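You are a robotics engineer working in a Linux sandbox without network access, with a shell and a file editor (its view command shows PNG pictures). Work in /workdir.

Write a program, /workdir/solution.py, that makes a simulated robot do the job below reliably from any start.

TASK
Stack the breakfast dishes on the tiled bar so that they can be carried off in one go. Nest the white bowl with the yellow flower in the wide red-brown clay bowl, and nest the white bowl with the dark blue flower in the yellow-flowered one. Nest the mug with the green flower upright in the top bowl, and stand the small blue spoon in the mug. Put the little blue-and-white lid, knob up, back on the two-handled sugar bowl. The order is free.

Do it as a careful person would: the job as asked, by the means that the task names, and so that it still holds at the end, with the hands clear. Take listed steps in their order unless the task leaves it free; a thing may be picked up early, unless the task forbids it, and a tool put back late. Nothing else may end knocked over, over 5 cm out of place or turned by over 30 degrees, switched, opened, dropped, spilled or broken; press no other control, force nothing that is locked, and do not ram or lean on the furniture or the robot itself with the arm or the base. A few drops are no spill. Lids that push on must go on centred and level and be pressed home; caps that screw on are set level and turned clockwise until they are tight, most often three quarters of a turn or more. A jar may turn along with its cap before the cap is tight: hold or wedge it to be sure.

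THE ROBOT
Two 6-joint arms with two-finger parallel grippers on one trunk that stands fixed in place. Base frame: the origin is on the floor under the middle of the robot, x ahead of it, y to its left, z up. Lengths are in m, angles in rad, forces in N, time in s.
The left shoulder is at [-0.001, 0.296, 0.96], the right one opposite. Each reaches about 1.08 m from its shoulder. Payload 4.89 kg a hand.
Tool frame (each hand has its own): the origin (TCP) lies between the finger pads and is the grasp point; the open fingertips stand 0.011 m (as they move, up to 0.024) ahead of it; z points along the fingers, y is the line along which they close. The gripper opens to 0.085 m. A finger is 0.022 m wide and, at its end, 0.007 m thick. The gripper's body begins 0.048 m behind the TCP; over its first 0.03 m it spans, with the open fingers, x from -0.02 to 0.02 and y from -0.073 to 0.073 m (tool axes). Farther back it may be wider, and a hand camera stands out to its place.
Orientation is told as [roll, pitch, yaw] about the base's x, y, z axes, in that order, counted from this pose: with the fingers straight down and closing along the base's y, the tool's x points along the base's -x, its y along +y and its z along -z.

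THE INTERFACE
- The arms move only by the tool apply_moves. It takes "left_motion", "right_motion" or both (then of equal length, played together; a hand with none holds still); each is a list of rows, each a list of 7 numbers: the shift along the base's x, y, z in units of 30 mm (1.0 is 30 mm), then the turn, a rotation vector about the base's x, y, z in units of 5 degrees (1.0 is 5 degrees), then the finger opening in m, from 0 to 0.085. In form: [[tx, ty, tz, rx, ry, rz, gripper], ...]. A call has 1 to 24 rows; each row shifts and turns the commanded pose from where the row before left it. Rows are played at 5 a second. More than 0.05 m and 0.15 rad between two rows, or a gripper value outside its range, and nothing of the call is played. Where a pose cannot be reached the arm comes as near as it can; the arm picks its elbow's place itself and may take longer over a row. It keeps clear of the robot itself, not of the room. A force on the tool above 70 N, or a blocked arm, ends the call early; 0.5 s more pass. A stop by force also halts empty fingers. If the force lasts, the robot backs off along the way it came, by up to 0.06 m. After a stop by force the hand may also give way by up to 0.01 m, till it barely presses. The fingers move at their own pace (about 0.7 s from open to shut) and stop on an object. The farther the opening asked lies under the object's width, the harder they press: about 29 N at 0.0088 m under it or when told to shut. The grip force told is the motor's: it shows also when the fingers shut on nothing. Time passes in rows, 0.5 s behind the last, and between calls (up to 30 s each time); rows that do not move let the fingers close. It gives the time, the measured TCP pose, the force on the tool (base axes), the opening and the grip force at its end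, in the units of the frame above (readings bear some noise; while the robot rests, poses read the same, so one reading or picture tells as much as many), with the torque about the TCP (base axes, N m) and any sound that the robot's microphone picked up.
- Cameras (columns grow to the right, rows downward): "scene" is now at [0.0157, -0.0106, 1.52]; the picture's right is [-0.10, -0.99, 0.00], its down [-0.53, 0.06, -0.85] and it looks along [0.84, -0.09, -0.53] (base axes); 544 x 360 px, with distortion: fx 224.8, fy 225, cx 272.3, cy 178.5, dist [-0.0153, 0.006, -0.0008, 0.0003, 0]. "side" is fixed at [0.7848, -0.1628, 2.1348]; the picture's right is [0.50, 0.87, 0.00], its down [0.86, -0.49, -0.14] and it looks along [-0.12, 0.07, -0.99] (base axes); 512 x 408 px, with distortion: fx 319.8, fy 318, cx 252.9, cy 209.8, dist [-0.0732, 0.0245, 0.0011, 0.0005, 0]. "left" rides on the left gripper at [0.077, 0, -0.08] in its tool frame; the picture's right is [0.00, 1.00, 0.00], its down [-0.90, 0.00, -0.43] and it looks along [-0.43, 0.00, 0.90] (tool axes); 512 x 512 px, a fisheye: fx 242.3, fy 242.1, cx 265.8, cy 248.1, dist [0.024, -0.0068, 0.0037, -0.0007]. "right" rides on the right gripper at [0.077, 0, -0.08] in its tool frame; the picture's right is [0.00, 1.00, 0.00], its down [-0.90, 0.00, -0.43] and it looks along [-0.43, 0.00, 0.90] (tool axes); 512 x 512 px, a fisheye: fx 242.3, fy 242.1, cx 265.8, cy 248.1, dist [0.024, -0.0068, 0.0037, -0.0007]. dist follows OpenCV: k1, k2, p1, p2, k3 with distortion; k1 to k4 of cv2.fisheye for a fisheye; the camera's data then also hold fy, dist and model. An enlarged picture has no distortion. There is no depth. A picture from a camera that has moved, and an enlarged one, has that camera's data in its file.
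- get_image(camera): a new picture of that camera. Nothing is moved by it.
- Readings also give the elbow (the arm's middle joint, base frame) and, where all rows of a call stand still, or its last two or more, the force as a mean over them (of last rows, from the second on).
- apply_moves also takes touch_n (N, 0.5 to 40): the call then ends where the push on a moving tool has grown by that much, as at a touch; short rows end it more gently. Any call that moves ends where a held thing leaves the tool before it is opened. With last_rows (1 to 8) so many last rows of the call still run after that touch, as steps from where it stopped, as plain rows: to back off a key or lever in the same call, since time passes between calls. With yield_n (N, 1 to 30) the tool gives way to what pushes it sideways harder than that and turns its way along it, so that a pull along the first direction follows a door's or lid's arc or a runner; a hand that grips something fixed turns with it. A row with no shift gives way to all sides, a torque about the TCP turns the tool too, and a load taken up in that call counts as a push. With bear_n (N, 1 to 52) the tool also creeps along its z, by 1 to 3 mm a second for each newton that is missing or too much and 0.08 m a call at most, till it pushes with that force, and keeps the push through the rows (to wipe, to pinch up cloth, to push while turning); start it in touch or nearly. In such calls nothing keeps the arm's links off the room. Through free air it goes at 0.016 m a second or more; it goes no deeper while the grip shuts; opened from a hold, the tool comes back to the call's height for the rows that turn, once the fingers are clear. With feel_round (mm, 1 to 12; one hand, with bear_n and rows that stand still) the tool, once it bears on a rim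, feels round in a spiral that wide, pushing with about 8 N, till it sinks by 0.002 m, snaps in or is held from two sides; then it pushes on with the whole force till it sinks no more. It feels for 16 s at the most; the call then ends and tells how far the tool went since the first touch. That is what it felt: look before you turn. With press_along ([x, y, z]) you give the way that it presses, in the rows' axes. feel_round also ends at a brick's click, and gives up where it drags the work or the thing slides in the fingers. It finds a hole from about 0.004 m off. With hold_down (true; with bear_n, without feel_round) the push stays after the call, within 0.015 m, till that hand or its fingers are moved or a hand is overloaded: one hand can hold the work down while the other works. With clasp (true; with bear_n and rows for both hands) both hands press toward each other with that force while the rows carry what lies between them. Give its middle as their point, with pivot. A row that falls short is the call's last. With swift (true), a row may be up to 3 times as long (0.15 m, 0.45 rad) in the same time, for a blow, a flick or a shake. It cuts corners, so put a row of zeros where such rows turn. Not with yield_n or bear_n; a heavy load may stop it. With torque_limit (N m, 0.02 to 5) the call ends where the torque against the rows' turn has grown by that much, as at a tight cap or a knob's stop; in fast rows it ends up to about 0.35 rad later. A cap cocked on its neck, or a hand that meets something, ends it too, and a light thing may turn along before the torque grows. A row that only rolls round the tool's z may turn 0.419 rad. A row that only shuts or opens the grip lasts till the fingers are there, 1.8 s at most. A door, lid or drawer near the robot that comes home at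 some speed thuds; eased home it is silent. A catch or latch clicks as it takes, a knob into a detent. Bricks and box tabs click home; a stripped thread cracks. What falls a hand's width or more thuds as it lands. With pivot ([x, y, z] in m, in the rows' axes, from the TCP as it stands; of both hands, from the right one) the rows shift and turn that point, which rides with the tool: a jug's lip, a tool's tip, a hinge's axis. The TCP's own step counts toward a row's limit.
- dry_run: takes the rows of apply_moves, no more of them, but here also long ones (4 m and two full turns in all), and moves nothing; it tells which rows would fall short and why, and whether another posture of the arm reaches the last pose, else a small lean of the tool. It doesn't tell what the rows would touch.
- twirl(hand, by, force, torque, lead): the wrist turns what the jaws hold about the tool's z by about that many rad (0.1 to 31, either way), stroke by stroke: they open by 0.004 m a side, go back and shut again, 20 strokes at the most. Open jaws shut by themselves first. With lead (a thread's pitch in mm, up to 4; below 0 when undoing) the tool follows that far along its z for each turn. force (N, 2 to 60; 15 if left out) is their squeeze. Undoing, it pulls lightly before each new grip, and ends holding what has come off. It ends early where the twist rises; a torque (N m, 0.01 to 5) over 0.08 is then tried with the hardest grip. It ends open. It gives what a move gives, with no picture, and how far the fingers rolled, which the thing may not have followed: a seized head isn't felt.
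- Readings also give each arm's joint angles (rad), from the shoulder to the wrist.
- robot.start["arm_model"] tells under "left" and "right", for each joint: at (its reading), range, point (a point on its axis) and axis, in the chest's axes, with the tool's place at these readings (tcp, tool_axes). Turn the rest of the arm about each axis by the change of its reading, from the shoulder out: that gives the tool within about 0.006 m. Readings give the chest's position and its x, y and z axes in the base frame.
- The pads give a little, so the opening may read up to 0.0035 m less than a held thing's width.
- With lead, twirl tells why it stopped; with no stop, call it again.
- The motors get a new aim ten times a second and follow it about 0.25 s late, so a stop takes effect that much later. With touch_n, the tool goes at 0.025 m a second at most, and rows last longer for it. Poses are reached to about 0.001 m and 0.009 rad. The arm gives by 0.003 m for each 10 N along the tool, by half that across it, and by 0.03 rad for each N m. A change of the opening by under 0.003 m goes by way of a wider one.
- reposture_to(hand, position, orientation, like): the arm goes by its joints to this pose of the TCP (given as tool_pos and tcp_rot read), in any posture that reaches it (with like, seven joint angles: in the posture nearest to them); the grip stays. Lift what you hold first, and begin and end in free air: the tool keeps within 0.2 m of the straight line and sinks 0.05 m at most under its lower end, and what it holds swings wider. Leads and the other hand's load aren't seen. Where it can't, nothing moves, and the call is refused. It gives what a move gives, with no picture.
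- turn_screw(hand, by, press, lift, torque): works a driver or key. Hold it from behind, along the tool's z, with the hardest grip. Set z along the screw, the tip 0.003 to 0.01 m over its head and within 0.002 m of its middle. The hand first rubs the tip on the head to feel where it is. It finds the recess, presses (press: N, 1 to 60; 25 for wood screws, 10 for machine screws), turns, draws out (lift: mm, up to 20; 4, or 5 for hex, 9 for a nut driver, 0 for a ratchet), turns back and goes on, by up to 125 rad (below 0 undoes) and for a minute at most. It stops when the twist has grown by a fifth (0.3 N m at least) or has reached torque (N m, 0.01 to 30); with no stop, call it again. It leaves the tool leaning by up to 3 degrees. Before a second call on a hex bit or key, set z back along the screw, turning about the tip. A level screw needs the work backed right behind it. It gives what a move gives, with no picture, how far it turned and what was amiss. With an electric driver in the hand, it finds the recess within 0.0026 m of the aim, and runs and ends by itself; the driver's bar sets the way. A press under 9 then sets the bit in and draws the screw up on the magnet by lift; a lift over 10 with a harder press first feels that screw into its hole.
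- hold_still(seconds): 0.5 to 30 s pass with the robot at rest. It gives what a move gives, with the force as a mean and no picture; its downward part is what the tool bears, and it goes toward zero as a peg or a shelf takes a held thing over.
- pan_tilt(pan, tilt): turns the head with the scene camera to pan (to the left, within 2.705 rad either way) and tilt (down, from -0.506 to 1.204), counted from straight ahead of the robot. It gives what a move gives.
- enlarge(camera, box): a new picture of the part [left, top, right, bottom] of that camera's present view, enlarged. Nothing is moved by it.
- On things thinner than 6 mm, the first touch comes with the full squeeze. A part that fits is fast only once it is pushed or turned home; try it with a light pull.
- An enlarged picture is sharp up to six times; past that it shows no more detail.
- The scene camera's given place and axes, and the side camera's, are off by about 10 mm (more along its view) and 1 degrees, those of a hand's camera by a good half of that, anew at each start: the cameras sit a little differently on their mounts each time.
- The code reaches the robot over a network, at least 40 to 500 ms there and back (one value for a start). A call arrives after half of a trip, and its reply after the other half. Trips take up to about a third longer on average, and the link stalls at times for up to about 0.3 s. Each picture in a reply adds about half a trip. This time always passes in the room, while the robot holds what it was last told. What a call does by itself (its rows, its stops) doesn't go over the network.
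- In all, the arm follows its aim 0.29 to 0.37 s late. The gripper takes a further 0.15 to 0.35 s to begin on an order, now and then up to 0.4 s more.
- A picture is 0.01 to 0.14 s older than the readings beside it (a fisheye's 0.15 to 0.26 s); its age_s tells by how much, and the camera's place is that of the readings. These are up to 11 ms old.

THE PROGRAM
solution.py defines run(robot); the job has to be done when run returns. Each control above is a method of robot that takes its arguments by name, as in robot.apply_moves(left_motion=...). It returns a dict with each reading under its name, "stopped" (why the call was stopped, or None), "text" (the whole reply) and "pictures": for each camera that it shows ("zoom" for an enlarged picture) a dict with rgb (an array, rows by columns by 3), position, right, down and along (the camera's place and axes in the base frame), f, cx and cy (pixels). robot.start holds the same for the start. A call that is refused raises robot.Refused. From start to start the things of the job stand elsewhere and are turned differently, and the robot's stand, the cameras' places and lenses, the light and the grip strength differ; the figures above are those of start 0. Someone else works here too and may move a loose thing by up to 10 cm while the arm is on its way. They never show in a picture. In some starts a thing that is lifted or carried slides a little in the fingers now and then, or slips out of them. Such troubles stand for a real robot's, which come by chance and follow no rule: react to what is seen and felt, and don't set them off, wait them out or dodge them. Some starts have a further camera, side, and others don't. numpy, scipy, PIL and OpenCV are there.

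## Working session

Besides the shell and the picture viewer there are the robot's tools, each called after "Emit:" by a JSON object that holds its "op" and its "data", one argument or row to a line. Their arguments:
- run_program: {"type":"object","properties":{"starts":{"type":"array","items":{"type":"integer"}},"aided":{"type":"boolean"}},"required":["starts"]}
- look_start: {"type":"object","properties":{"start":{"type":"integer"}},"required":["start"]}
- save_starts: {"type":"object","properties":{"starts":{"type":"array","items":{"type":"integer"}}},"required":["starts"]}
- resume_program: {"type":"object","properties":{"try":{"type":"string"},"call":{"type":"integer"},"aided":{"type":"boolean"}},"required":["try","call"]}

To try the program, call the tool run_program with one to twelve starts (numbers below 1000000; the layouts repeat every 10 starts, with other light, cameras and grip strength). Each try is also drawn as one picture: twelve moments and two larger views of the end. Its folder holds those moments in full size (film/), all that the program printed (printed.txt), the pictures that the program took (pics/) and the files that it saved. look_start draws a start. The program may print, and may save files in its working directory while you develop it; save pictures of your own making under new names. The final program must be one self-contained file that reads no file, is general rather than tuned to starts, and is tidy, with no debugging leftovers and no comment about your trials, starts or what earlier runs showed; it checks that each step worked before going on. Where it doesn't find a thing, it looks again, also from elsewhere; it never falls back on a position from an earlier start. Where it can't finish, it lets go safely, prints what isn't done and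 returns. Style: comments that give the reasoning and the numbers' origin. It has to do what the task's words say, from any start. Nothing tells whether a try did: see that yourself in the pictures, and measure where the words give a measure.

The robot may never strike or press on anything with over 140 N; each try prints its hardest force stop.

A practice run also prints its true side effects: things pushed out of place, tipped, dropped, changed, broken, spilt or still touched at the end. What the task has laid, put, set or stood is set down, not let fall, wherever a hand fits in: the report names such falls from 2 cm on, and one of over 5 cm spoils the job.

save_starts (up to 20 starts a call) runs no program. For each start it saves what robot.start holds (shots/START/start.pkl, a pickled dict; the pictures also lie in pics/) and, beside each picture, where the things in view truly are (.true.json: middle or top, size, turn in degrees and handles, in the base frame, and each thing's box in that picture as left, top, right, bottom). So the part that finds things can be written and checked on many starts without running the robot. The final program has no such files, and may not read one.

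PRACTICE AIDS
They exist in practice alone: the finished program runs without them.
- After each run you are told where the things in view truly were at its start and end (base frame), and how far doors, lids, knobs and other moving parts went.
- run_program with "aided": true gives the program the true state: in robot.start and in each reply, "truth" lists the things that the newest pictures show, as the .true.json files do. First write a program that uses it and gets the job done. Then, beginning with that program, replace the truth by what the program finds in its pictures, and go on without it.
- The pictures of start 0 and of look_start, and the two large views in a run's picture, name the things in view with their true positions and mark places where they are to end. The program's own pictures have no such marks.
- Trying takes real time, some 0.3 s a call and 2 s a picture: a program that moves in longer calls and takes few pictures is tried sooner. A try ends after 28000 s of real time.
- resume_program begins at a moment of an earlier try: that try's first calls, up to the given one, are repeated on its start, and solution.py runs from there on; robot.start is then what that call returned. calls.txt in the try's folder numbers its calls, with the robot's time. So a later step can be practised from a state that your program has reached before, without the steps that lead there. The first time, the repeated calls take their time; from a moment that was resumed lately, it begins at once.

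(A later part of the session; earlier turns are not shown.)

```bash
            raise Setback(f"the {WORDS[name]} does not show in the fingers")
        self.grip = np.linalg.inv(tool) @ pose
        view.hide(transform(pose, SHAPES[name].outline(margin=0.003)))

    # -- Planning -------------------------------------------------------------

    def over(self, name, target):
        """How far above its seat a thing clears the rim of its target by 25 mm."""
        if target is None:
            return 0.04
        return SHAPES[target].height + 0.025 - (0.005 if name == "spoon" else HANDLING[name].seat[2, 3])

    def seat(self, name, target):
        """The thing's pose when put in its target: level, even if that stands a little askew."""
        pose = HANDLING[name].seat
        return shift(*transform(self.at[target], pose[2:3, 3] * UP[None])[0]) @ raised(pose, -pose[2, 3])

    def placings(self, hand, name, target, grip):
        """Tool poses that seat the thing held so, one for each azimuth, and their costs."""
        axis = shift(*self.at[target][:3, 3])
        tools = axis @ turn("z", AZIMUTHS) @ np.linalg.inv(axis) @ self.seat(name, target) @ np.linalg.inv(grip)
        stations = np.stack([tools, raised(tools, self.over(name, target)), self.backed_off(tools)], 1)
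        return tools, self.room(hand, target, without=name).cost(stations, HANDLING[name].release)

    @staticmethod
    def backed_off(tool, way=0.07):
        return tool @ shift(z=-way)

    def choose_hold(self, name, target, keep_to=None):
        """The hand and the tool pose in the thing's frame that suit both taking and placing."""
        handling, best, least = HANDLING[name], None, np.inf
        azimuths = np.zeros(1) if name == "spoon" else AZIMUTHS
        for hand, (hold, cost) in product(HANDS, handling.holds):
            holds = turn("z", azimuths) @ hold
            tools = self.at[name] @ holds
            stations = np.stack([tools, self.backed_off(tools), raised(tools, 0.05)], 1)
            cost = cost + self.room(hand, name).cost(stations, handling.opening)
            if name == "mug":  # at least 50 degrees away from the handle
                off = abs((azimuths - AZIMUTHS[np.argmax(self.handle)] + np.pi) % (2 * np.pi) - np.pi)
                cost = cost + np.where(off < np.radians(49), np.inf, 0)
            if not np.isfinite(cost).any():
                continue
            if keep_to:
                cost = cost + 0.5 * (hand != keep_to) + 0.3 * np.linalg.norm(
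                    step_between(tools, self.arms.pose(hand))[:, 3:], axis=1)
            seats, seat_cost = self.placings(hand, name, target, np.linalg.inv(hold))
            twist = abs(joints_for(hand, tools)[:, None, 5] - joints_for(hand, seats)[:, 5])
            cost = cost + (seat_cost + 0.1 * np.nan_to_num(twist)).min(1)
            if cost.min() < least:
                best, least = (hand, holds[np.argmin(cost)]), cost.min()
        return best

    # -- Taking and placing ---------------------------------------------------

    def take(self, name, target):
        arms, handling, hand = self.arms, HANDLING[name], None
        for _ in range(5):
            choice = self.choose_hold(name, target, keep_to=hand)
            if choice is None:
                raise Setback(f"no hand can take the {WORDS[name]} to the {WORDS[target]}")
            (hand, hold), planned, handle = choice, self.at[name], np.argmax(self.handle)
            self.work_with(hand)
            arms.opening[hand] = handling.opening
            self.travel(hand, self.backed_off(planned @ hold))
            if not self.sight(name, arms.look(hand)):
                raise Setback(f"the {WORDS[name]} is not where it was")
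            if np.linalg.norm(step_between(planned, self.at[name]) / [1, 1, 1, 9, 9, 9]) > 0.015:
                continue
            if name == "mug" and np.cos(AZIMUTHS[handle] - AZIMUTHS[np.argmax(self.handle)]) < 0.97:
                continue
            # In, ready to stop at a touch, and a last look before the fingers shut.
            planned = self.at[name]
            arms.trim(hand, self.backed_off(planned @ hold, 0.04))
            goal = raised(planned @ hold, 0.005 if name == "spoon" else 0)
            touched = arms.slide(hand, goal, 0.005, touch=2.5)
            if not touched and self.sight(name, arms.look(hand)) and distance(planned, self.at[name]) < 0.005:
                break
            arms.slide(hand, self.backed_off(goal))
        else:
            raise Setback(f"the fingers could not be set round the {WORDS[name]}")
        goal = self.at[name] @ hold
        if name == "spoon":  # only 3 mm thick: the fingertips have to be right on the bar
            arms.trim(hand, raised(goal, 0.004))
            arms.slide(hand, raised(goal, -0.006), 0.001, touch=2)
        else:
            arms.trim(hand, goal)
        arms.fingers(hand, 0)
        if not handling.widths[0] < arms.width(hand) < handling.widths[1]:
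            width = arms.width(hand)
            arms.fingers(hand, handling.opening)
            arms.slide(hand, self.backed_off(arms.pose(hand)))
            raise Setback(f"the fingers shut to {1000 * width:.0f} mm on the {WORDS[name]}")
        self.taken_from = self.at.pop(name)
        self.inside.pop(name, None)
        self.held, self.grip = (hand, name), np.linalg.inv(arms.pose(hand)) @ self.taken_from
        arms.slide(hand, raised(arms.pose(hand), 0.04), 0.008)
        self.check_grip(arms.look(hand))

    def aim(self, name, target):
        """The tool pose that seats the held thing, turned as little as may be from the present one."""
        tool = self.arms.pose(self.held[0])
        now, seat = tool @ self.grip, self.seat(name, target)
        m = now[:3, :3] @ seat[:3, :3].T
        axis = shift(*self.at[target][:3, 3]) if name == "spoon" else shift(*seat[:3, 3])
        spin = turn("z", np.arctan2(m[1, 0] - m[0, 1], m[0, 0] + m[1, 1]))
        return axis @ spin @ np.linalg.inv(axis) @ seat @ np.linalg.inv(self.grip)

    def place(self, target):
        arms, (hand, name) = self.arms, self.held
        for _ in range(5):
            tools, cost = self.placings(hand, name, target, self.grip)
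            cost = cost + 0.1 * np.nan_to_num(abs(joints_for(hand, tools)[:, 5] - joints_for(hand, arms.pose(hand))[5]))
            if not np.isfinite(cost).any():
                raise Setback(f"the {WORDS[target]} is out of the {hand} hand's reach")
            planned = self.at[target]
            self.travel(hand, raised(tools[np.argmin(cost)], self.over(name, target)))
            view = arms.look(hand)
            self.check_grip(view)
            if not self.sight(target, view):
                raise Setback(f"the {WORDS[target]} is not where it was")
            if distance(planned, self.at[target]) > 0.02:
                continue
            goal, planned = self.aim(name, target), self.at[target]
            arms.trim(hand, raised(goal, self.over(name, target)))
            touched = arms.slide(hand, raised(goal, 0.014), 0.005, touch=2)
            if not touched:
                view = arms.look(hand)
                self.check_grip(view)
                self.sight(target, view)
                if distance(planned, self.at[target]) < 0.008:
                    goal = self.aim(name, target)
                    arms.trim(hand, raised(goal, 0.011))
                    arms.slide(hand, raised(goal, -0.008), 0.0015, touch=1.5 if name in ("lid", "spoon") else 2)
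                    self.high = arms.pose(hand)[2, 3] - goal[2, 3]
                    if self.high < 0.004:
                        break
            arms.slide(hand, raised(arms.pose(hand), goal[2, 3] + self.over(name, target) - arms.pose(hand)[2, 3]), 0.008)
        else:
            raise Setback(f"the {WORDS[name]} would not go into the {WORDS[target]}")
        self.let_go()
        self.inside[name] = target

    def let_go(self):
        arms, (hand, name) = self.arms, self.held
        tool = arms.pose(hand)
        self.at[name], self.held = tool @ self.grip, None
        arms.fingers(hand, HANDLING[name].release)
        arms.slide(hand, self.backed_off(tool, 0.025), 0.005)
        arms.slide(hand, self.backed_off(tool))
        self.last_hand = hand

    def verify(self, name, target):
        view = self.arms.look(self.last_hand)
        if name == "spoon":
            return
        seen = self.sight(name, view)
        off = np.linalg.inv(self.at[target]) @ self.at[name]
        print(name, seen, np.round(off[:3, 3], 4), round(np.degrees(tilt_of(self.at[name])), 1), round(self.high, 4))


def run(robot):
    job = Job(robot)
    job.survey()
    for name, target in STEPS:
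        for _ in range(3):
            try:
                job.take(name, target)
                job.place(target)
                job.verify(name, target)
                break
            except Setback as setback:
                print(setback)
                if job.held:
                    return
    for hand in HANDS:
        job.park(hand)
E
sed -i 's/^from itertools import combinations, product/from itertools import combinations, product\nfrom typing import NamedTuple/; /cKDTree/d' src/00_head.py
cat > dev/debug_tail.py <<'E'


# ---- development recorder (not part of the program) ----
import pickle as _pickle, time as _time, traceback as _traceback, sys as _sys
_LOG = open("trace.txt", "w", buffering=1)
_STATE = {"truth": [], "time": 0, "n": 0, "pic": -1}
_RECORD = open("record.pkl", "wb")
def _note(*a):
    print(f"[{_STATE['n']:3d} {_STATE['time']:5.1f}]", *a, file=_LOG)
_plain_print = print
def print(*a, **k):
    if k: return _plain_print(*a, **k)
    _plain_print(*a); _note("PRINT", *a)
class _Robot:
    def __init__(s, r):
        s._r = r; s.start = r.start; s.Refused = r.Refused; _pickle.dump(("start", {}, r.start), _RECORD)
    def __getattr__(s, n):
        def call(**k):
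            rep = getattr(s._r, n)(**k); _STATE["n"] += 1
            _STATE["time"] = rep.get("time", _STATE["time"])
            _pickle.dump((n, k, rep), _RECORD); _RECORD.flush()
            if rep.get("pictures"): _STATE["truth"] = rep.get("truth", []); _STATE["pic"] = _STATE["n"]
            if n == "apply_moves":
                h = "left" if "left_motion" in k else "right"
                _note(h, len(k[h + "_motion"]), "rows", k.get("touch_n", ""), rep[h + "_tool_pos"], "F", rep.get(h + "_mean force", rep[h + "_force"]), "T", rep[h + "_ft_torque"], "w", rep[h + "_grip_width"], rep[h + "_finger_force"], (rep["stopped"] or "")[:90], rep.get("sound") or rep.get("sounds") or "")
            return rep
        return call
_NAMES = dict(clay="clay bowl", yellow="talavera bowl", blue="talavera bowl", mug="talavera mug", sugar="sugar bowl", lid="sugar bowl lid", spoon="enamel spoon")
_MID = dict(clay=.025, yellow=.029, blue=.029, mug=.004, sugar=.045, lid=.034, spoon=.002)
def _vs_truth(name, pose):
    p = (pose @ shift(z=_MID[name]))[:3, 3]; key = "top" if name == "mug" else "centre"
    T = [t for t in _STATE["truth"] if t["name"] == _NAMES[name] and key in t]
    out = f"at {np.round(pose[:3, 3], 4)} tilt {np.degrees(tilt_of(pose)):.1f}"
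    if T:
        t = min(T, key=lambda t: np.linalg.norm(p - t[key])); out += f" ERR {np.round((p - t[key]) * 1e3, 1)} truetilt {t.get('tilt')}"
    return out
_refine = refine
_FITS = open("fits.pkl", "wb")
def refine(name, views, start, spread, **k):
    pose, like = _refine(name, views, start, spread, **k)
    caller = _sys._getframe(1).f_code.co_name
    if caller != "search" or like > .4:
        _note("  fit", caller, name, f"{like:.2f}", _vs_truth(name, pose))
    if caller != "search":
        _pickle.dump(dict(pic=_STATE["pic"], caller=caller, name=name, start=start, spread=spread, k=k, pose=pose, like=like, cam=views[-1].pose, clear=np.packbits(views[-1].clear)), _FITS); _FITS.flush()
    return pose, like
_calibrate = calibrate
def calibrate(views):
    m, e = _calibrate(views); _note("mount", np.round(step_between(np.eye(4), m) * 1e3, 1), round(e * 1e3, 2)); return m, e
_find_ornaments = find_ornaments
def find_ornaments(views):
    a, b = _find_ornaments(views); _note("ornaments", len(a), np.round(np.min(a, 0)[:2], 2) if a else "", np.round(b[:1], 3)); return a, b
_run = run
def run(robot):
    t = _time.process_time()
    try:
        _run(_Robot(robot))
    finally:
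        _note("cpu", round(_time.process_time() - t))
E
cat > build.sh <<'E'
#!/bin/bash
cd /workdir
cat src/*.py > solution.py
[ "$1" = dev ] && cat dev/debug_tail.py >> solution.py
python -c "import ast;ast.parse(open('solution.py').read())" && wc -l solution.py
E
chmod +x build.sh; ./build.sh dev
cat > dev/t.py <<'E'
from data import *
np.set_printoptions(precision=2,suppress=True,linewidth=200)
class R: pass
for s in range(20,30):
    V,T=survey(s,MOUNTS[s]); L=pickle.load(open(f'/workdir/runs/006_start{s}/log.pkl','rb'))
    r=R(); r.start=L[0][1]; job=Job(r)
    job.ornaments=[(0.7, 0.0, 1.0, BAR, BAR + 0.14)]
    for h in HANDS:
        ps=[job.arms.pose(h)]+SURVEY[h]+[PARKED[h]]
        ok=[job.room(h).route(a,b,.085) is not None for a,b in zip(ps,ps[1:])]
        if not all(ok): print('survey',h,ok)
    job.ornaments,job.leaves=find_ornaments([v for k,v in V.items() if k!='s1']); job.at=dict(T)
    job.handle[0]=1
    t=time.time(); out=[]
    for name,target in STEPS:
        c=job.choose_hold(name,target)
        if c is None: out.append(name+' NONE'); continue
        h,hold=c; tool=job.at[name]@hold; tools,cost=job.placings(h,name,target,np.linalg.inv(hold)); q=joints_for(h,tool)
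        cost=cost+.1*np.nan_to_num(abs(joints_for(h,tools)[:,5]-q[5])); g=tools[np.argmin(cost)]
        r1=job.room(h).route(PARKED[h],job.backed_off(tool),HANDLING[name].opening)
        job.at.pop(name)
        r2=job.room(h).route(raised(tool,.04),raised(g,job.over(name,target)),.01,transform(np.linalg.inv(hold),SHAPES[name].bounds()),name!='spoon')
        job.at[name]=g@np.linalg.inv(hold); job.inside[name]=target
        r3=job.room(h).route(job.backed_off(g),PARKED[h],.02)
        az=lambda t:int(np.degrees(np.arctan2(t[1,2],t[0,2])))
        out.append(f"{name} {h[0]} lean{np.degrees(np.arccos(-tool[2,2])):.0f} az{az(tool)}>{az(g)} q6 {q[5]:.1f} c{cost.min():.1f} {'' if all(x is not None for x in (r1,r2,r3)) else [x is not None for x in (r1,r2,r3)]}")
    print(s,*out,round(time.time()-t),sep='|')
E
cd dev && python t.py
```

```text
1229 solution.py
survey left [True, True, True, False, False, True, True]
20|yellow l lean44 az-45>-30 q6 1.6 c0.7 |blue r lean44 az3>20 q6 -1.6 c0.6 |lid l lean35 az-25>-10 q6 -0.1 c0.4 |mug l lean0 az0>0 q6 0.1 c0.4 |spoon l lean0 az0>-29 q6 0.7 c0.9 |13
survey left [True, True, True, False, False, True, True]
21|yellow l lean44 az-52>-29 q6 1.5 c0.7 |blue r lean44 az-6>19 q6 -1.5 c0.6 |lid l lean35 az-26>-10 q6 -0.1 c0.6 |mug l lean0 az0>0 q6 0.0 c0.4 |spoon l lean15 az82>-40 q6 -1.4 c0.7 |13
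survey left [True, True, True, False, False, True, True]
22|yellow r lean44 az140>140 q6 -1.2 c0.8 |blue r lean44 az14>40 q6 1.5 c0.6 |lid l lean35 az-17>0 q6 0.1 c0.5 |mug l lean0 az0>0 q6 -0.1 c0.4 |spoon l lean15 az114>-130 q6 -1.8 c0.8 |15
survey left [True, True, True, False, False, True, True]
23|yellow l lean44 az-45>-30 q6 -1.6 c0.7 |blue r lean44 az-8>9 q6 -1.4 c0.6 |lid l lean50 az-22>39 q6 0.0 c1.1 |mug l lean0 az0>0 q6 -1.1 c0.5 |spoon l lean0 az0>-29 q6 -0.3 c0.9 |16
survey left [True, True, True, False, False, True, True]
24|yellow r lean44 az125>150 q6 -1.1 c0.7 |blue l lean44 az-26>-30 q6 -1.5 c0.6 |lid l lean35 az-18>0 q6 0.0 c0.5 |mug l lean0 az0>0 q6 0.0 c0.4 |spoon l lean15 az-76>-29 q6 1.1 c0.7 |16
survey left [True, True, True, False, False, True, True]
25|yellow l lean44 az-33>-30 q6 -1.4 c0.7 |blue r lean44 az-8>10 q6 -1.5 c0.6 |lid l lean35 az-28>-10 q6 0.0 c0.5 |mug l lean0 az0>0 q6 0.4 c0.4 |spoon l lean0 az0>-29 q6 0.7 c0.9 |16
survey left [True, True, True, False, False, True, True]
26|yellow l lean44 az-28>-20 q6 -1.3 c0.7 |blue r lean44 az2>19 q6 -1.5 c0.6 |lid l lean35 az-19>-10 q6 0.0 c0.5 |mug l lean0 az0>0 q6 -0.0 c0.4 |spoon l lean28 az-76>-19 q6 1.5 c0.6 |13
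survey left [True, True, True, False, False, True, True]
27|yellow r lean44 az122>150 q6 -1.1 c0.7 |blue l lean44 az-37>-40 q6 1.5 c0.6 |lid l lean35 az-19>0 q6 0.0 c0.5 |mug l lean0 az0>0 q6 -0.1 c0.4 |spoon l lean15 az41>-40 q6 -2.9 c0.8 |13
survey left [True, True, True, False, False, True, True]
28|yellow r lean44 az128>149 q6 -1.1 c0.7 |blue r lean44 az94>140 q6 -0.5 c0.6 |lid l lean35 az-37>0 q6 -0.1 c0.6 |mug r lean0 az0>0 q6 -0.3 c0.4 |spoon l lean15 az-121>-40 q6 1.1 c0.7 |12
survey left [True, True, True, False, False, True, True]
29|yellow r lean44 az145>170 q6 -1.3 c0.7 |blue r lean44 az-10>9 q6 -1.4 c0.8 |lid r lean35 az15>29 q6 -0.1 c0.5 |mug l lean0 az0>0 q6 0.1 c0.4 |spoon l lean15 az-55>-40 q6 1.2 c0.7 |13
```

```bash
cd /workdir && ls -la . src dev && cat build.sh && cat src/00_head.py src/10_geometry.py src/20_arm.py src/30_camera.py
```

```text
.:
total 104
drwxr-xr-x  8 agent agent  4096 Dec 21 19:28 .
drwxr-xr-x 22 root  root   4096 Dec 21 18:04 ..
-rwxr-xr-x  1 agent agent   188 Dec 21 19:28 build.sh
drwxr-xr-x  2 agent agent  4096 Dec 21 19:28 dev
-rw-r--r--  1 agent agent   540 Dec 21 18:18 lay.py
drwxr-xr-x  2 agent agent  4096 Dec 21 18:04 pics
drwxr-xr-x 16 agent agent  4096 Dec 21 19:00 runs
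drwxr-xr-x 22 agent agent  4096 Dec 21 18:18 shots
-rw-r--r--  1 agent agent 61949 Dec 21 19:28 solution.py
drwxr-xr-x  2 agent agent  4096 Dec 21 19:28 src
drwxr-xr-x  3 agent agent  4096 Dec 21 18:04 start0

dev:
total 68
drwxr-xr-x 2 agent agent 4096 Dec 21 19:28 .
drwxr-xr-x 8 agent agent 4096 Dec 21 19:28 ..
-rw-r--r-- 1 agent agent 1452 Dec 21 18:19 base0.py
-rw-r--r-- 1 agent agent 3250 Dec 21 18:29 calib_sift.py
-rw-r--r-- 1 agent agent 3130 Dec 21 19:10 data.py
-rw-r--r-- 1 agent agent 3188 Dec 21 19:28 debug_tail.py
-rw-r--r-- 1 agent agent 1650 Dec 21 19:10 learn.py
-rw-r--r-- 1 agent agent 3307 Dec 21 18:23 lib0.py
-rw-r--r-- 1 agent agent  293 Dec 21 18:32 m0.pkl
-rw-r--r-- 1 agent agent  651 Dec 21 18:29 mont.py
-rw-r--r-- 1 agent agent 3433 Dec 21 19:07 mounts.pkl
-rw-r--r-- 1 agent agent  982 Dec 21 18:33 ov.py
-rw-r--r-- 1 agent agent 1463 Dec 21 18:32 prof.py
-rw-r--r-- 1 agent agent  434 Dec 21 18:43 show.py
-rw-r--r-- 1 agent agent 1708 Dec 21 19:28 t.py
-rw-r--r-- 1 agent agent 1882 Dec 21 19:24 t2.py
-rw-r--r-- 1 agent agent 1757 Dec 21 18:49 unwrap.py

src:
total 84
drwxr-xr-x 2 agent agent  4096 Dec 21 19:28 .
drwxr-xr-x 8 agent agent  4096 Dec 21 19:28 ..
-rw-r--r-- 1 agent agent   265 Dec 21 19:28 00_head.py
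-rw-r--r-- 1 agent agent  2633 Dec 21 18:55 10_geometry.py
-rw-r--r-- 1 agent agent  2510 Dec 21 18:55 20_arm.py
-rw-r--r-- 1 agent agent  8210 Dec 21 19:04 30_camera.py
-rw-r--r-- 1 agent agent 16842 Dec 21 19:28 40_shapes.py
-rw-r--r-- 1 agent agent  8421 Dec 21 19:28 50_room.py
-rw-r--r-- 1 agent agent  3918 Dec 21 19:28 60_robot.py
-rw-r--r-- 1 agent agent 15962 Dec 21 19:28 70_job.py
#!/bin/bash
cd /workdir
cat src/*.py > solution.py
[ "$1" = dev ] && cat dev/debug_tail.py >> solution.py
python -c "import ast;ast.parse(open('solution.py').read())" && wc -l solution.py
from functools import lru_cache
from itertools import combinations, product
from typing import NamedTuple

import cv2
import numpy as np
from scipy.optimize import least_squares
from scipy.spatial.distance import cdist
from scipy.spatial.transform import Rotation

# ---------------------------------------------------------------------------
# Poses (4 x 4 matrices in the base frame; metres and radians throughout)
# ---------------------------------------------------------------------------

UP = np.array([0.0, 0.0, 1.0])
FINGERS_DOWN = np.diag([-1.0, 1.0, -1.0, 1.0])  # the tool at roll = pitch = yaw = 0


def shift(x=0.0, y=0.0, z=0.0):
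    """A translation, or an array of them."""
    x, y, z = np.broadcast_arrays(x, y, z)
    pose = np.tile(np.eye(4), x.shape + (1, 1))
    pose[..., 0, 3], pose[..., 1, 3], pose[..., 2, 3] = x, y, z
    return pose


def turn(axis, angle):
    """A rotation about the axis "x", "y" or "z", or an array of them."""
    i, j = {"x": (1, 2), "y": (2, 0), "z": (0, 1)}[axis]
    pose = np.tile(np.eye(4), np.shape(angle) + (1, 1))
    pose[..., i, i] = pose[..., j, j] = np.cos(angle)
    pose[..., j, i] = np.sin(angle)
    pose[..., i, j] = -np.sin(angle)
    return pose


def nudge(step):
    """The pose of a shift (first three numbers) and a rotation vector (last three)."""
    step = np.asarray(step, float)
    pose = shift(step[..., 0], step[..., 1], step[..., 2])
    pose[..., :3, :3] = Rotation.from_rotvec(step[..., 3:].copy()).as_matrix()
    return pose


def step_between(a, b):
    """The shift and the rotation vector, in base axes, that lead from pose a to pose b."""
    rotation = b[..., :3, :3] @ np.swapaxes(a[..., :3, :3], -1, -2)
    return np.concatenate([b[..., :3, 3] - a[..., :3, 3],
                           Rotation.from_matrix(rotation).as_rotvec()], -1)


def stepped(pose, step):
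    """The pose after such a step: the inverse of step_between."""
    change = nudge(step)
    result = change @ pose
    result[..., :3, 3] = pose[..., :3, 3] + change[..., :3, 3]
    return result


def line(a, b, count):
    """Evenly spaced poses from a to b, both included."""
    return stepped(a, np.linspace(0, 1, count)[:, None] * step_between(a, b))


def transform(pose, points):
    """Points (n, 3) of a pose's own frame, told in the base frame."""
    return points @ np.swapaxes(pose[..., :3, :3], -1, -2) + pose[..., None, :3, 3]


def leaning(place, azimuth, lean=0.0, roll=0.0):
    """The tool at a place, its fingers leaning from straight down toward the azimuth."""
    return shift(*place) @ turn("z", azimuth) @ turn("y", -lean) @ turn("z", roll) @ FINGERS_DOWN


def tilt_of(pose):
    """How far the z axis of a thing is from upright."""
    return np.arccos(np.clip(pose[2, 2], -1, 1))


def distance(a, b):
    """The horizontal distance between two poses."""
    return np.linalg.norm(a[:2, 3] - b[:2, 3])


# ---------------------------------------------------------------------------
# The arms
# ---------------------------------------------------------------------------

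HANDS = ("left", "right")

# The right arm as robot.start["arm_model"] gives it; the left one is its mirror image.
SHOULDER = np.array([0.06, -0.42, 0.96])
UPPER_ARM, FOREARM, WRIST_SIDE, WRIST_AHEAD, WRIST_TO_TCP = 0.425, 0.392, 0.134, 0.1, 0.242
MIRROR = np.diag([1.0, -1.0, 1.0, 1.0])
# The joints' ranges, drawn in so that the elbow stays bent and the middle wrist
# joint stays 20 degrees off the line-up in which the wrist locks.
JOINT_LOW = np.array([-2.0, -1.5, 0.25, -1.05, 0.35, -3.0])
JOINT_HIGH = np.array([2.0, 1.8, 2.6, 4.6, 2.79, 3.0])


def joints_for(hand, tool):
    """The six joint angles that give a tool pose with the elbow up; NaN if out of reach."""
    if hand == "left":
        tool = MIRROR @ tool @ MIRROR
    x, y, z = np.moveaxis(tool[..., :3, 3] - WRIST_TO_TCP * tool[..., :3, 2] - SHOULDER, -1, 0)
    with np.errstate(invalid="ignore"):
        out = np.sqrt(x * x + y * y - WRIST_SIDE ** 2)
        pan = np.arctan2(y, x) - np.arctan2(WRIST_SIDE, out)
        m = turn("z", -pan) @ tool @ FINGERS_DOWN
        pitch = np.arctan2(m[..., 0, 2], m[..., 2, 2])
        out, z = out - WRIST_AHEAD * np.cos(pitch), z + WRIST_AHEAD * np.sin(pitch)
        elbow = np.arccos((out * out + z * z - UPPER_ARM ** 2 - FOREARM ** 2)
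                          / (2 * UPPER_ARM * FOREARM))
        lift = np.arctan2(out, z) - np.arctan2(FOREARM * np.sin(elbow),
                                               UPPER_ARM + FOREARM * np.cos(elbow))
        return np.stack([pan, lift, elbow, lift + elbow - pitch,
                         np.arccos(np.clip(-m[..., 1, 2], -1, 1)),
                         -np.arctan2(m[..., 1, 0], m[..., 1, 1])], -1)


def links_for(hand, joints):
    """The frames of the elbow, the forearm's end, the wrist and the tool."""
    pan, lift, elbow, wrist1, wrist2, wrist3 = np.moveaxis(joints, -1, 0)
    at_elbow = shift(*SHOULDER) @ turn("z", pan) @ turn("y", lift) @ shift(z=UPPER_ARM)
    at_end = at_elbow @ turn("y", elbow) @ shift(z=FOREARM)
    at_wrist = at_end @ turn("y", -wrist1) @ shift(y=WRIST_SIDE)
    tool = (at_wrist @ shift(x=WRIST_AHEAD) @ turn("x", np.pi / 2 - wrist2) @ turn("z", -wrist3)
            @ FINGERS_DOWN @ shift(z=WRIST_TO_TCP))
    frames = [at_elbow, at_end, at_wrist, tool]
    return [MIRROR @ f @ MIRROR for f in frames] if hand == "left" else frames


# ---------------------------------------------------------------------------
# Cameras
# ---------------------------------------------------------------------------

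BAR = 0.94  # height of the bar's tiles over the floor
# Where things are looked for: all of the bar that either hand can reach.
SEARCH_X, SEARCH_Y = (0.30, 1.16), (-0.62, 0.90)

# White-balanced RGB to brightness, red against green, and blue against yellow.
OPPONENTS = np.array([[1 / 3, 1 / 3, 1 / 3], [1, -1, 0], [-0.5, -0.5, 1]], np.float32)


def grid(xs, ys, z):
    """A level grid of points, shaped (len(xs), len(ys), 3)."""
    return np.stack(np.broadcast_arrays(xs[:, None], ys[None, :], z), -1)


def fingertip(opening):
    """How far the tips stand ahead of the TCP: 11 mm wide open, 24 mm shut, on an arc."""
    return np.interp(opening, [0.0, 0.03, 0.06, 0.085], [0.024, 0.0235, 0.019, 0.011])


class View:
    """One picture, its camera, and which of its pixels may be trusted."""

    def __init__(self, picture, mount=np.eye(4)):
        self.told = shift(*picture["position"])
        self.told[:3, :3] = np.transpose([picture["right"], picture["down"], picture["along"]])
        self.pose = self.told @ mount
        self.focal = np.array([picture["f"], picture.get("fy", picture["f"])], np.float32)
        self.centre = np.array([picture["cx"], picture["cy"]], np.float32)
        self.fisheye = picture.get("model") == "fisheye"
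        self.dist = [float(k) for k in picture.get("dist", [0] * 5)]
        self.rgb = np.ascontiguousarray(picture["rgb"])
        self.clear = np.zeros(self.rgb.shape[:2], np.uint8)
        self.clear[2:-2, 2:-2] = 1
        if self.fisheye:  # its picture goes black beyond about 1.1 rad off the axis
            disc = np.zeros_like(self.clear)
            cv2.circle(disc, tuple(map(int, self.centre)), int(1.08 * self.focal[0]), 1, -1)
            self.clear &= disc
        # The bright, nearly grey pixels are the tiles and the glaze. Dividing by
        # their colour takes out the camera's gain and colour cast.
        pixels = self.rgb[self.clear > 0][::7].astype(np.float32)
        pixels = pixels[np.ptp(pixels, axis=1) < 0.28 * pixels.max(1)]
        light = pixels.sum(1)
        white = np.median(pixels[light >= np.percentile(light, 60)], axis=0)
        self.colour = (self.rgb.astype(np.float32) / white) @ OPPONENTS.T
        self.blurred = {}

    def pixels_of(self, local):
        """Where points given in the camera's own frame lie in the picture."""
        x, y, z = np.moveaxis(local, -1, 0)
        k = self.dist
        if self.fisheye:
            r = np.sqrt(x * x + y * y) + 1e-9
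            angle = np.minimum(np.arctan2(r, z), 1.5)
            a2 = angle * angle
            scale = angle * (1 + a2 * (k[0] + a2 * (k[1] + a2 * (k[2] + a2 * k[3])))) / r
            u, v = x * scale, y * scale
        else:
            x, y = (np.clip(c / np.maximum(z, 1e-4), -2, 2) for c in (x, y))
            r2 = x * x + y * y
            scale = 1 + r2 * (k[0] + r2 * (k[1] + r2 * k[4]))
            u = x * scale + 2 * k[2] * x * y + k[3] * (r2 + 2 * x * x)
            v = y * scale + 2 * k[3] * x * y + k[2] * (r2 + 2 * y * y)
        return (np.stack([u, v], -1) * self.focal + self.centre).astype(np.float32)

    def project(self, points):
        return self.pixels_of((points - self.pose[:3, 3]) @ self.pose[:3, :3])

    def hide(self, points):
        """Distrust the pixels that a convex body with these corners covers."""
        cv2.fillConvexPoly(self.clear, cv2.convexHull(np.int32(self.project(points))), 0)
        self.blurred = {}

    def hide_fingers(self, tool, opening):
        """Distrust the pads, the links that flare out behind them and the gripper's body."""
        gap, tip = opening / 2, fingertip(opening)
        pad = [(gap - 0.001, tip + 0.001), (gap + 0.009, tip + 0.001),
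               (gap + 0.017, tip - 0.04), (gap - 0.001, tip - 0.04)]
        links = [(gap - 0.001, tip - 0.038), (gap + 0.024, tip - 0.038),
                 (0.085, -0.065), (0.03, -0.08), (0.0, -0.065)]
        body = [(-0.045, -0.05), (0.045, -0.05), (0.06, -0.085), (-0.06, -0.085)]
        for outline, half_width in ((pad, 0.012), (links, 0.02), (body, 0.03)):
            for side in (-1, 1):
                self.hide(transform(tool, np.array(
                    [(x, side * y, z) for y, z in outline for x in (-half_width, half_width)])))

    def sample(self, pixels, blur=0.0):
        """Colour and trust (four channels) at these pixels, blurred by so many pixels."""
        level = int(np.clip(np.round(np.log2(max(blur, 0.1)) * 2), -2, 8))
        if level not in self.blurred:
            colour = self.colour
            if level > -2:
                colour = cv2.GaussianBlur(colour, (0, 0), 2 ** (level / 2))
            self.blurred[level] = np.dstack([colour, self.clear.astype(np.float32)])
        flat = pixels.reshape(len(pixels), -1, 2)
        found = cv2.remap(self.blurred[level], flat, None, cv2.INTER_LINEAR)
        return found.reshape(pixels.shape[:-1] + (4,))


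def landmarks(view):
    """SIFT features of a view, as base-frame directions' ground points and descriptors.

    The picture is first laid flat on a plane at the dishes' middle height, 1 mm to
    the pixel, so that a painted petal looks alike from every side.
    """
    xs, ys = np.arange(*SEARCH_X, 0.001), np.arange(*SEARCH_Y, 0.001)
    pixels = view.project(grid(xs, ys, BAR + 0.02))
    flat = cv2.cvtColor(cv2.remap(view.rgb, pixels, None, cv2.INTER_CUBIC), cv2.COLOR_RGB2GRAY)
    trusted = cv2.remap(cv2.erode(view.clear, np.ones((15, 15))), pixels, None, cv2.INTER_NEAREST)
    sift = cv2.SIFT_create(nfeatures=1500, contrastThreshold=0.015)
    keys = list({key.pt: key for key in sift.detect(flat, trusted)}.values())
    for key in keys:
        key.angle = 0  # all the flat pictures lie the same way round
    keys, descriptors = sift.compute(flat, keys)
    if len(keys) < 2:
        return np.zeros((0, 3)), np.zeros((0, 128))
    column, row = (np.array([key.pt for key in keys]) - 0.25).T  # SIFT's quarter-pixel offset
    return np.c_[xs[0] + 0.001 * row, ys[0] + 0.001 * column, 0 * row + BAR + 0.02], descriptors


def calibrate(views):
    """How a hand's camera really sits on its mount, and how well that is known (in m).

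    The told mount is off by some 5 mm and 0.5 degrees, more than the lid's play.
    With the true one, rays to the same landmark from any two views meet.
    """
    marks = [landmarks(view) for view in views]
    pairs = []
    for i, j in combinations(range(len(views)), 2):
        (at_i, look_i), (at_j, look_j) = marks[i], marks[j]
        if min(len(at_i), len(at_j)) < 2:
            continue
        unlike = cdist(look_i, look_j) + 1e4 * (cdist(at_i, at_j) > 0.05)
        best, (first, second) = unlike.argmin(1), np.sort(unlike, 1)[:, :2].T
        sure = (first < np.minimum(0.8 * second, 250)) & (unlike.argmin(0)[best] == range(len(best)))
        ends = [(views[k].told, transform(np.linalg.inv(views[k].pose), at))
                for k, at in ((i, at_i[sure]), (j, at_j[best[sure]]))]
        pairs.append([(told, ray / np.linalg.norm(ray, axis=1)[:, None]) for told, ray in ends])

    def misses(step):
        """By how many pixels each pair of rays misses, and a weak pull to the told mount."""
        parts = [step / [0.02, 0.02, 0.02, 0.04, 0.04, 0.04]]
        for (told_a, ray_a), (told_b, ray_b) in pairs:
            a, b = told_a @ nudge(step), told_b @ nudge(step)
            ray_a, ray_b = ray_a @ a[:3, :3].T, ray_b @ b[:3, :3].T
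            base = b[:3, 3] - a[:3, 3]
            size = np.linalg.norm(np.c_[np.cross(ray_a, base), np.cross(ray_b, base)], axis=1)
            parts.append(views[0].focal[0] * (np.cross(ray_a, ray_b) @ base) / size)
        return np.concatenate(parts)

    step = np.zeros(6)
    for tolerance in (3.0, 1.0, 0.4):  # pixels; wrong matches count for less each round
        fit = least_squares(misses, step, loss="cauchy", f_scale=tolerance, x_scale=0.005)
        step = fit.x
    variance = 0.3 ** 2 * np.diag(np.linalg.inv(fit.jac.T @ fit.jac))  # SIFT is good to 0.3 px
    return nudge(step), np.sqrt(variance[:3].sum())
```

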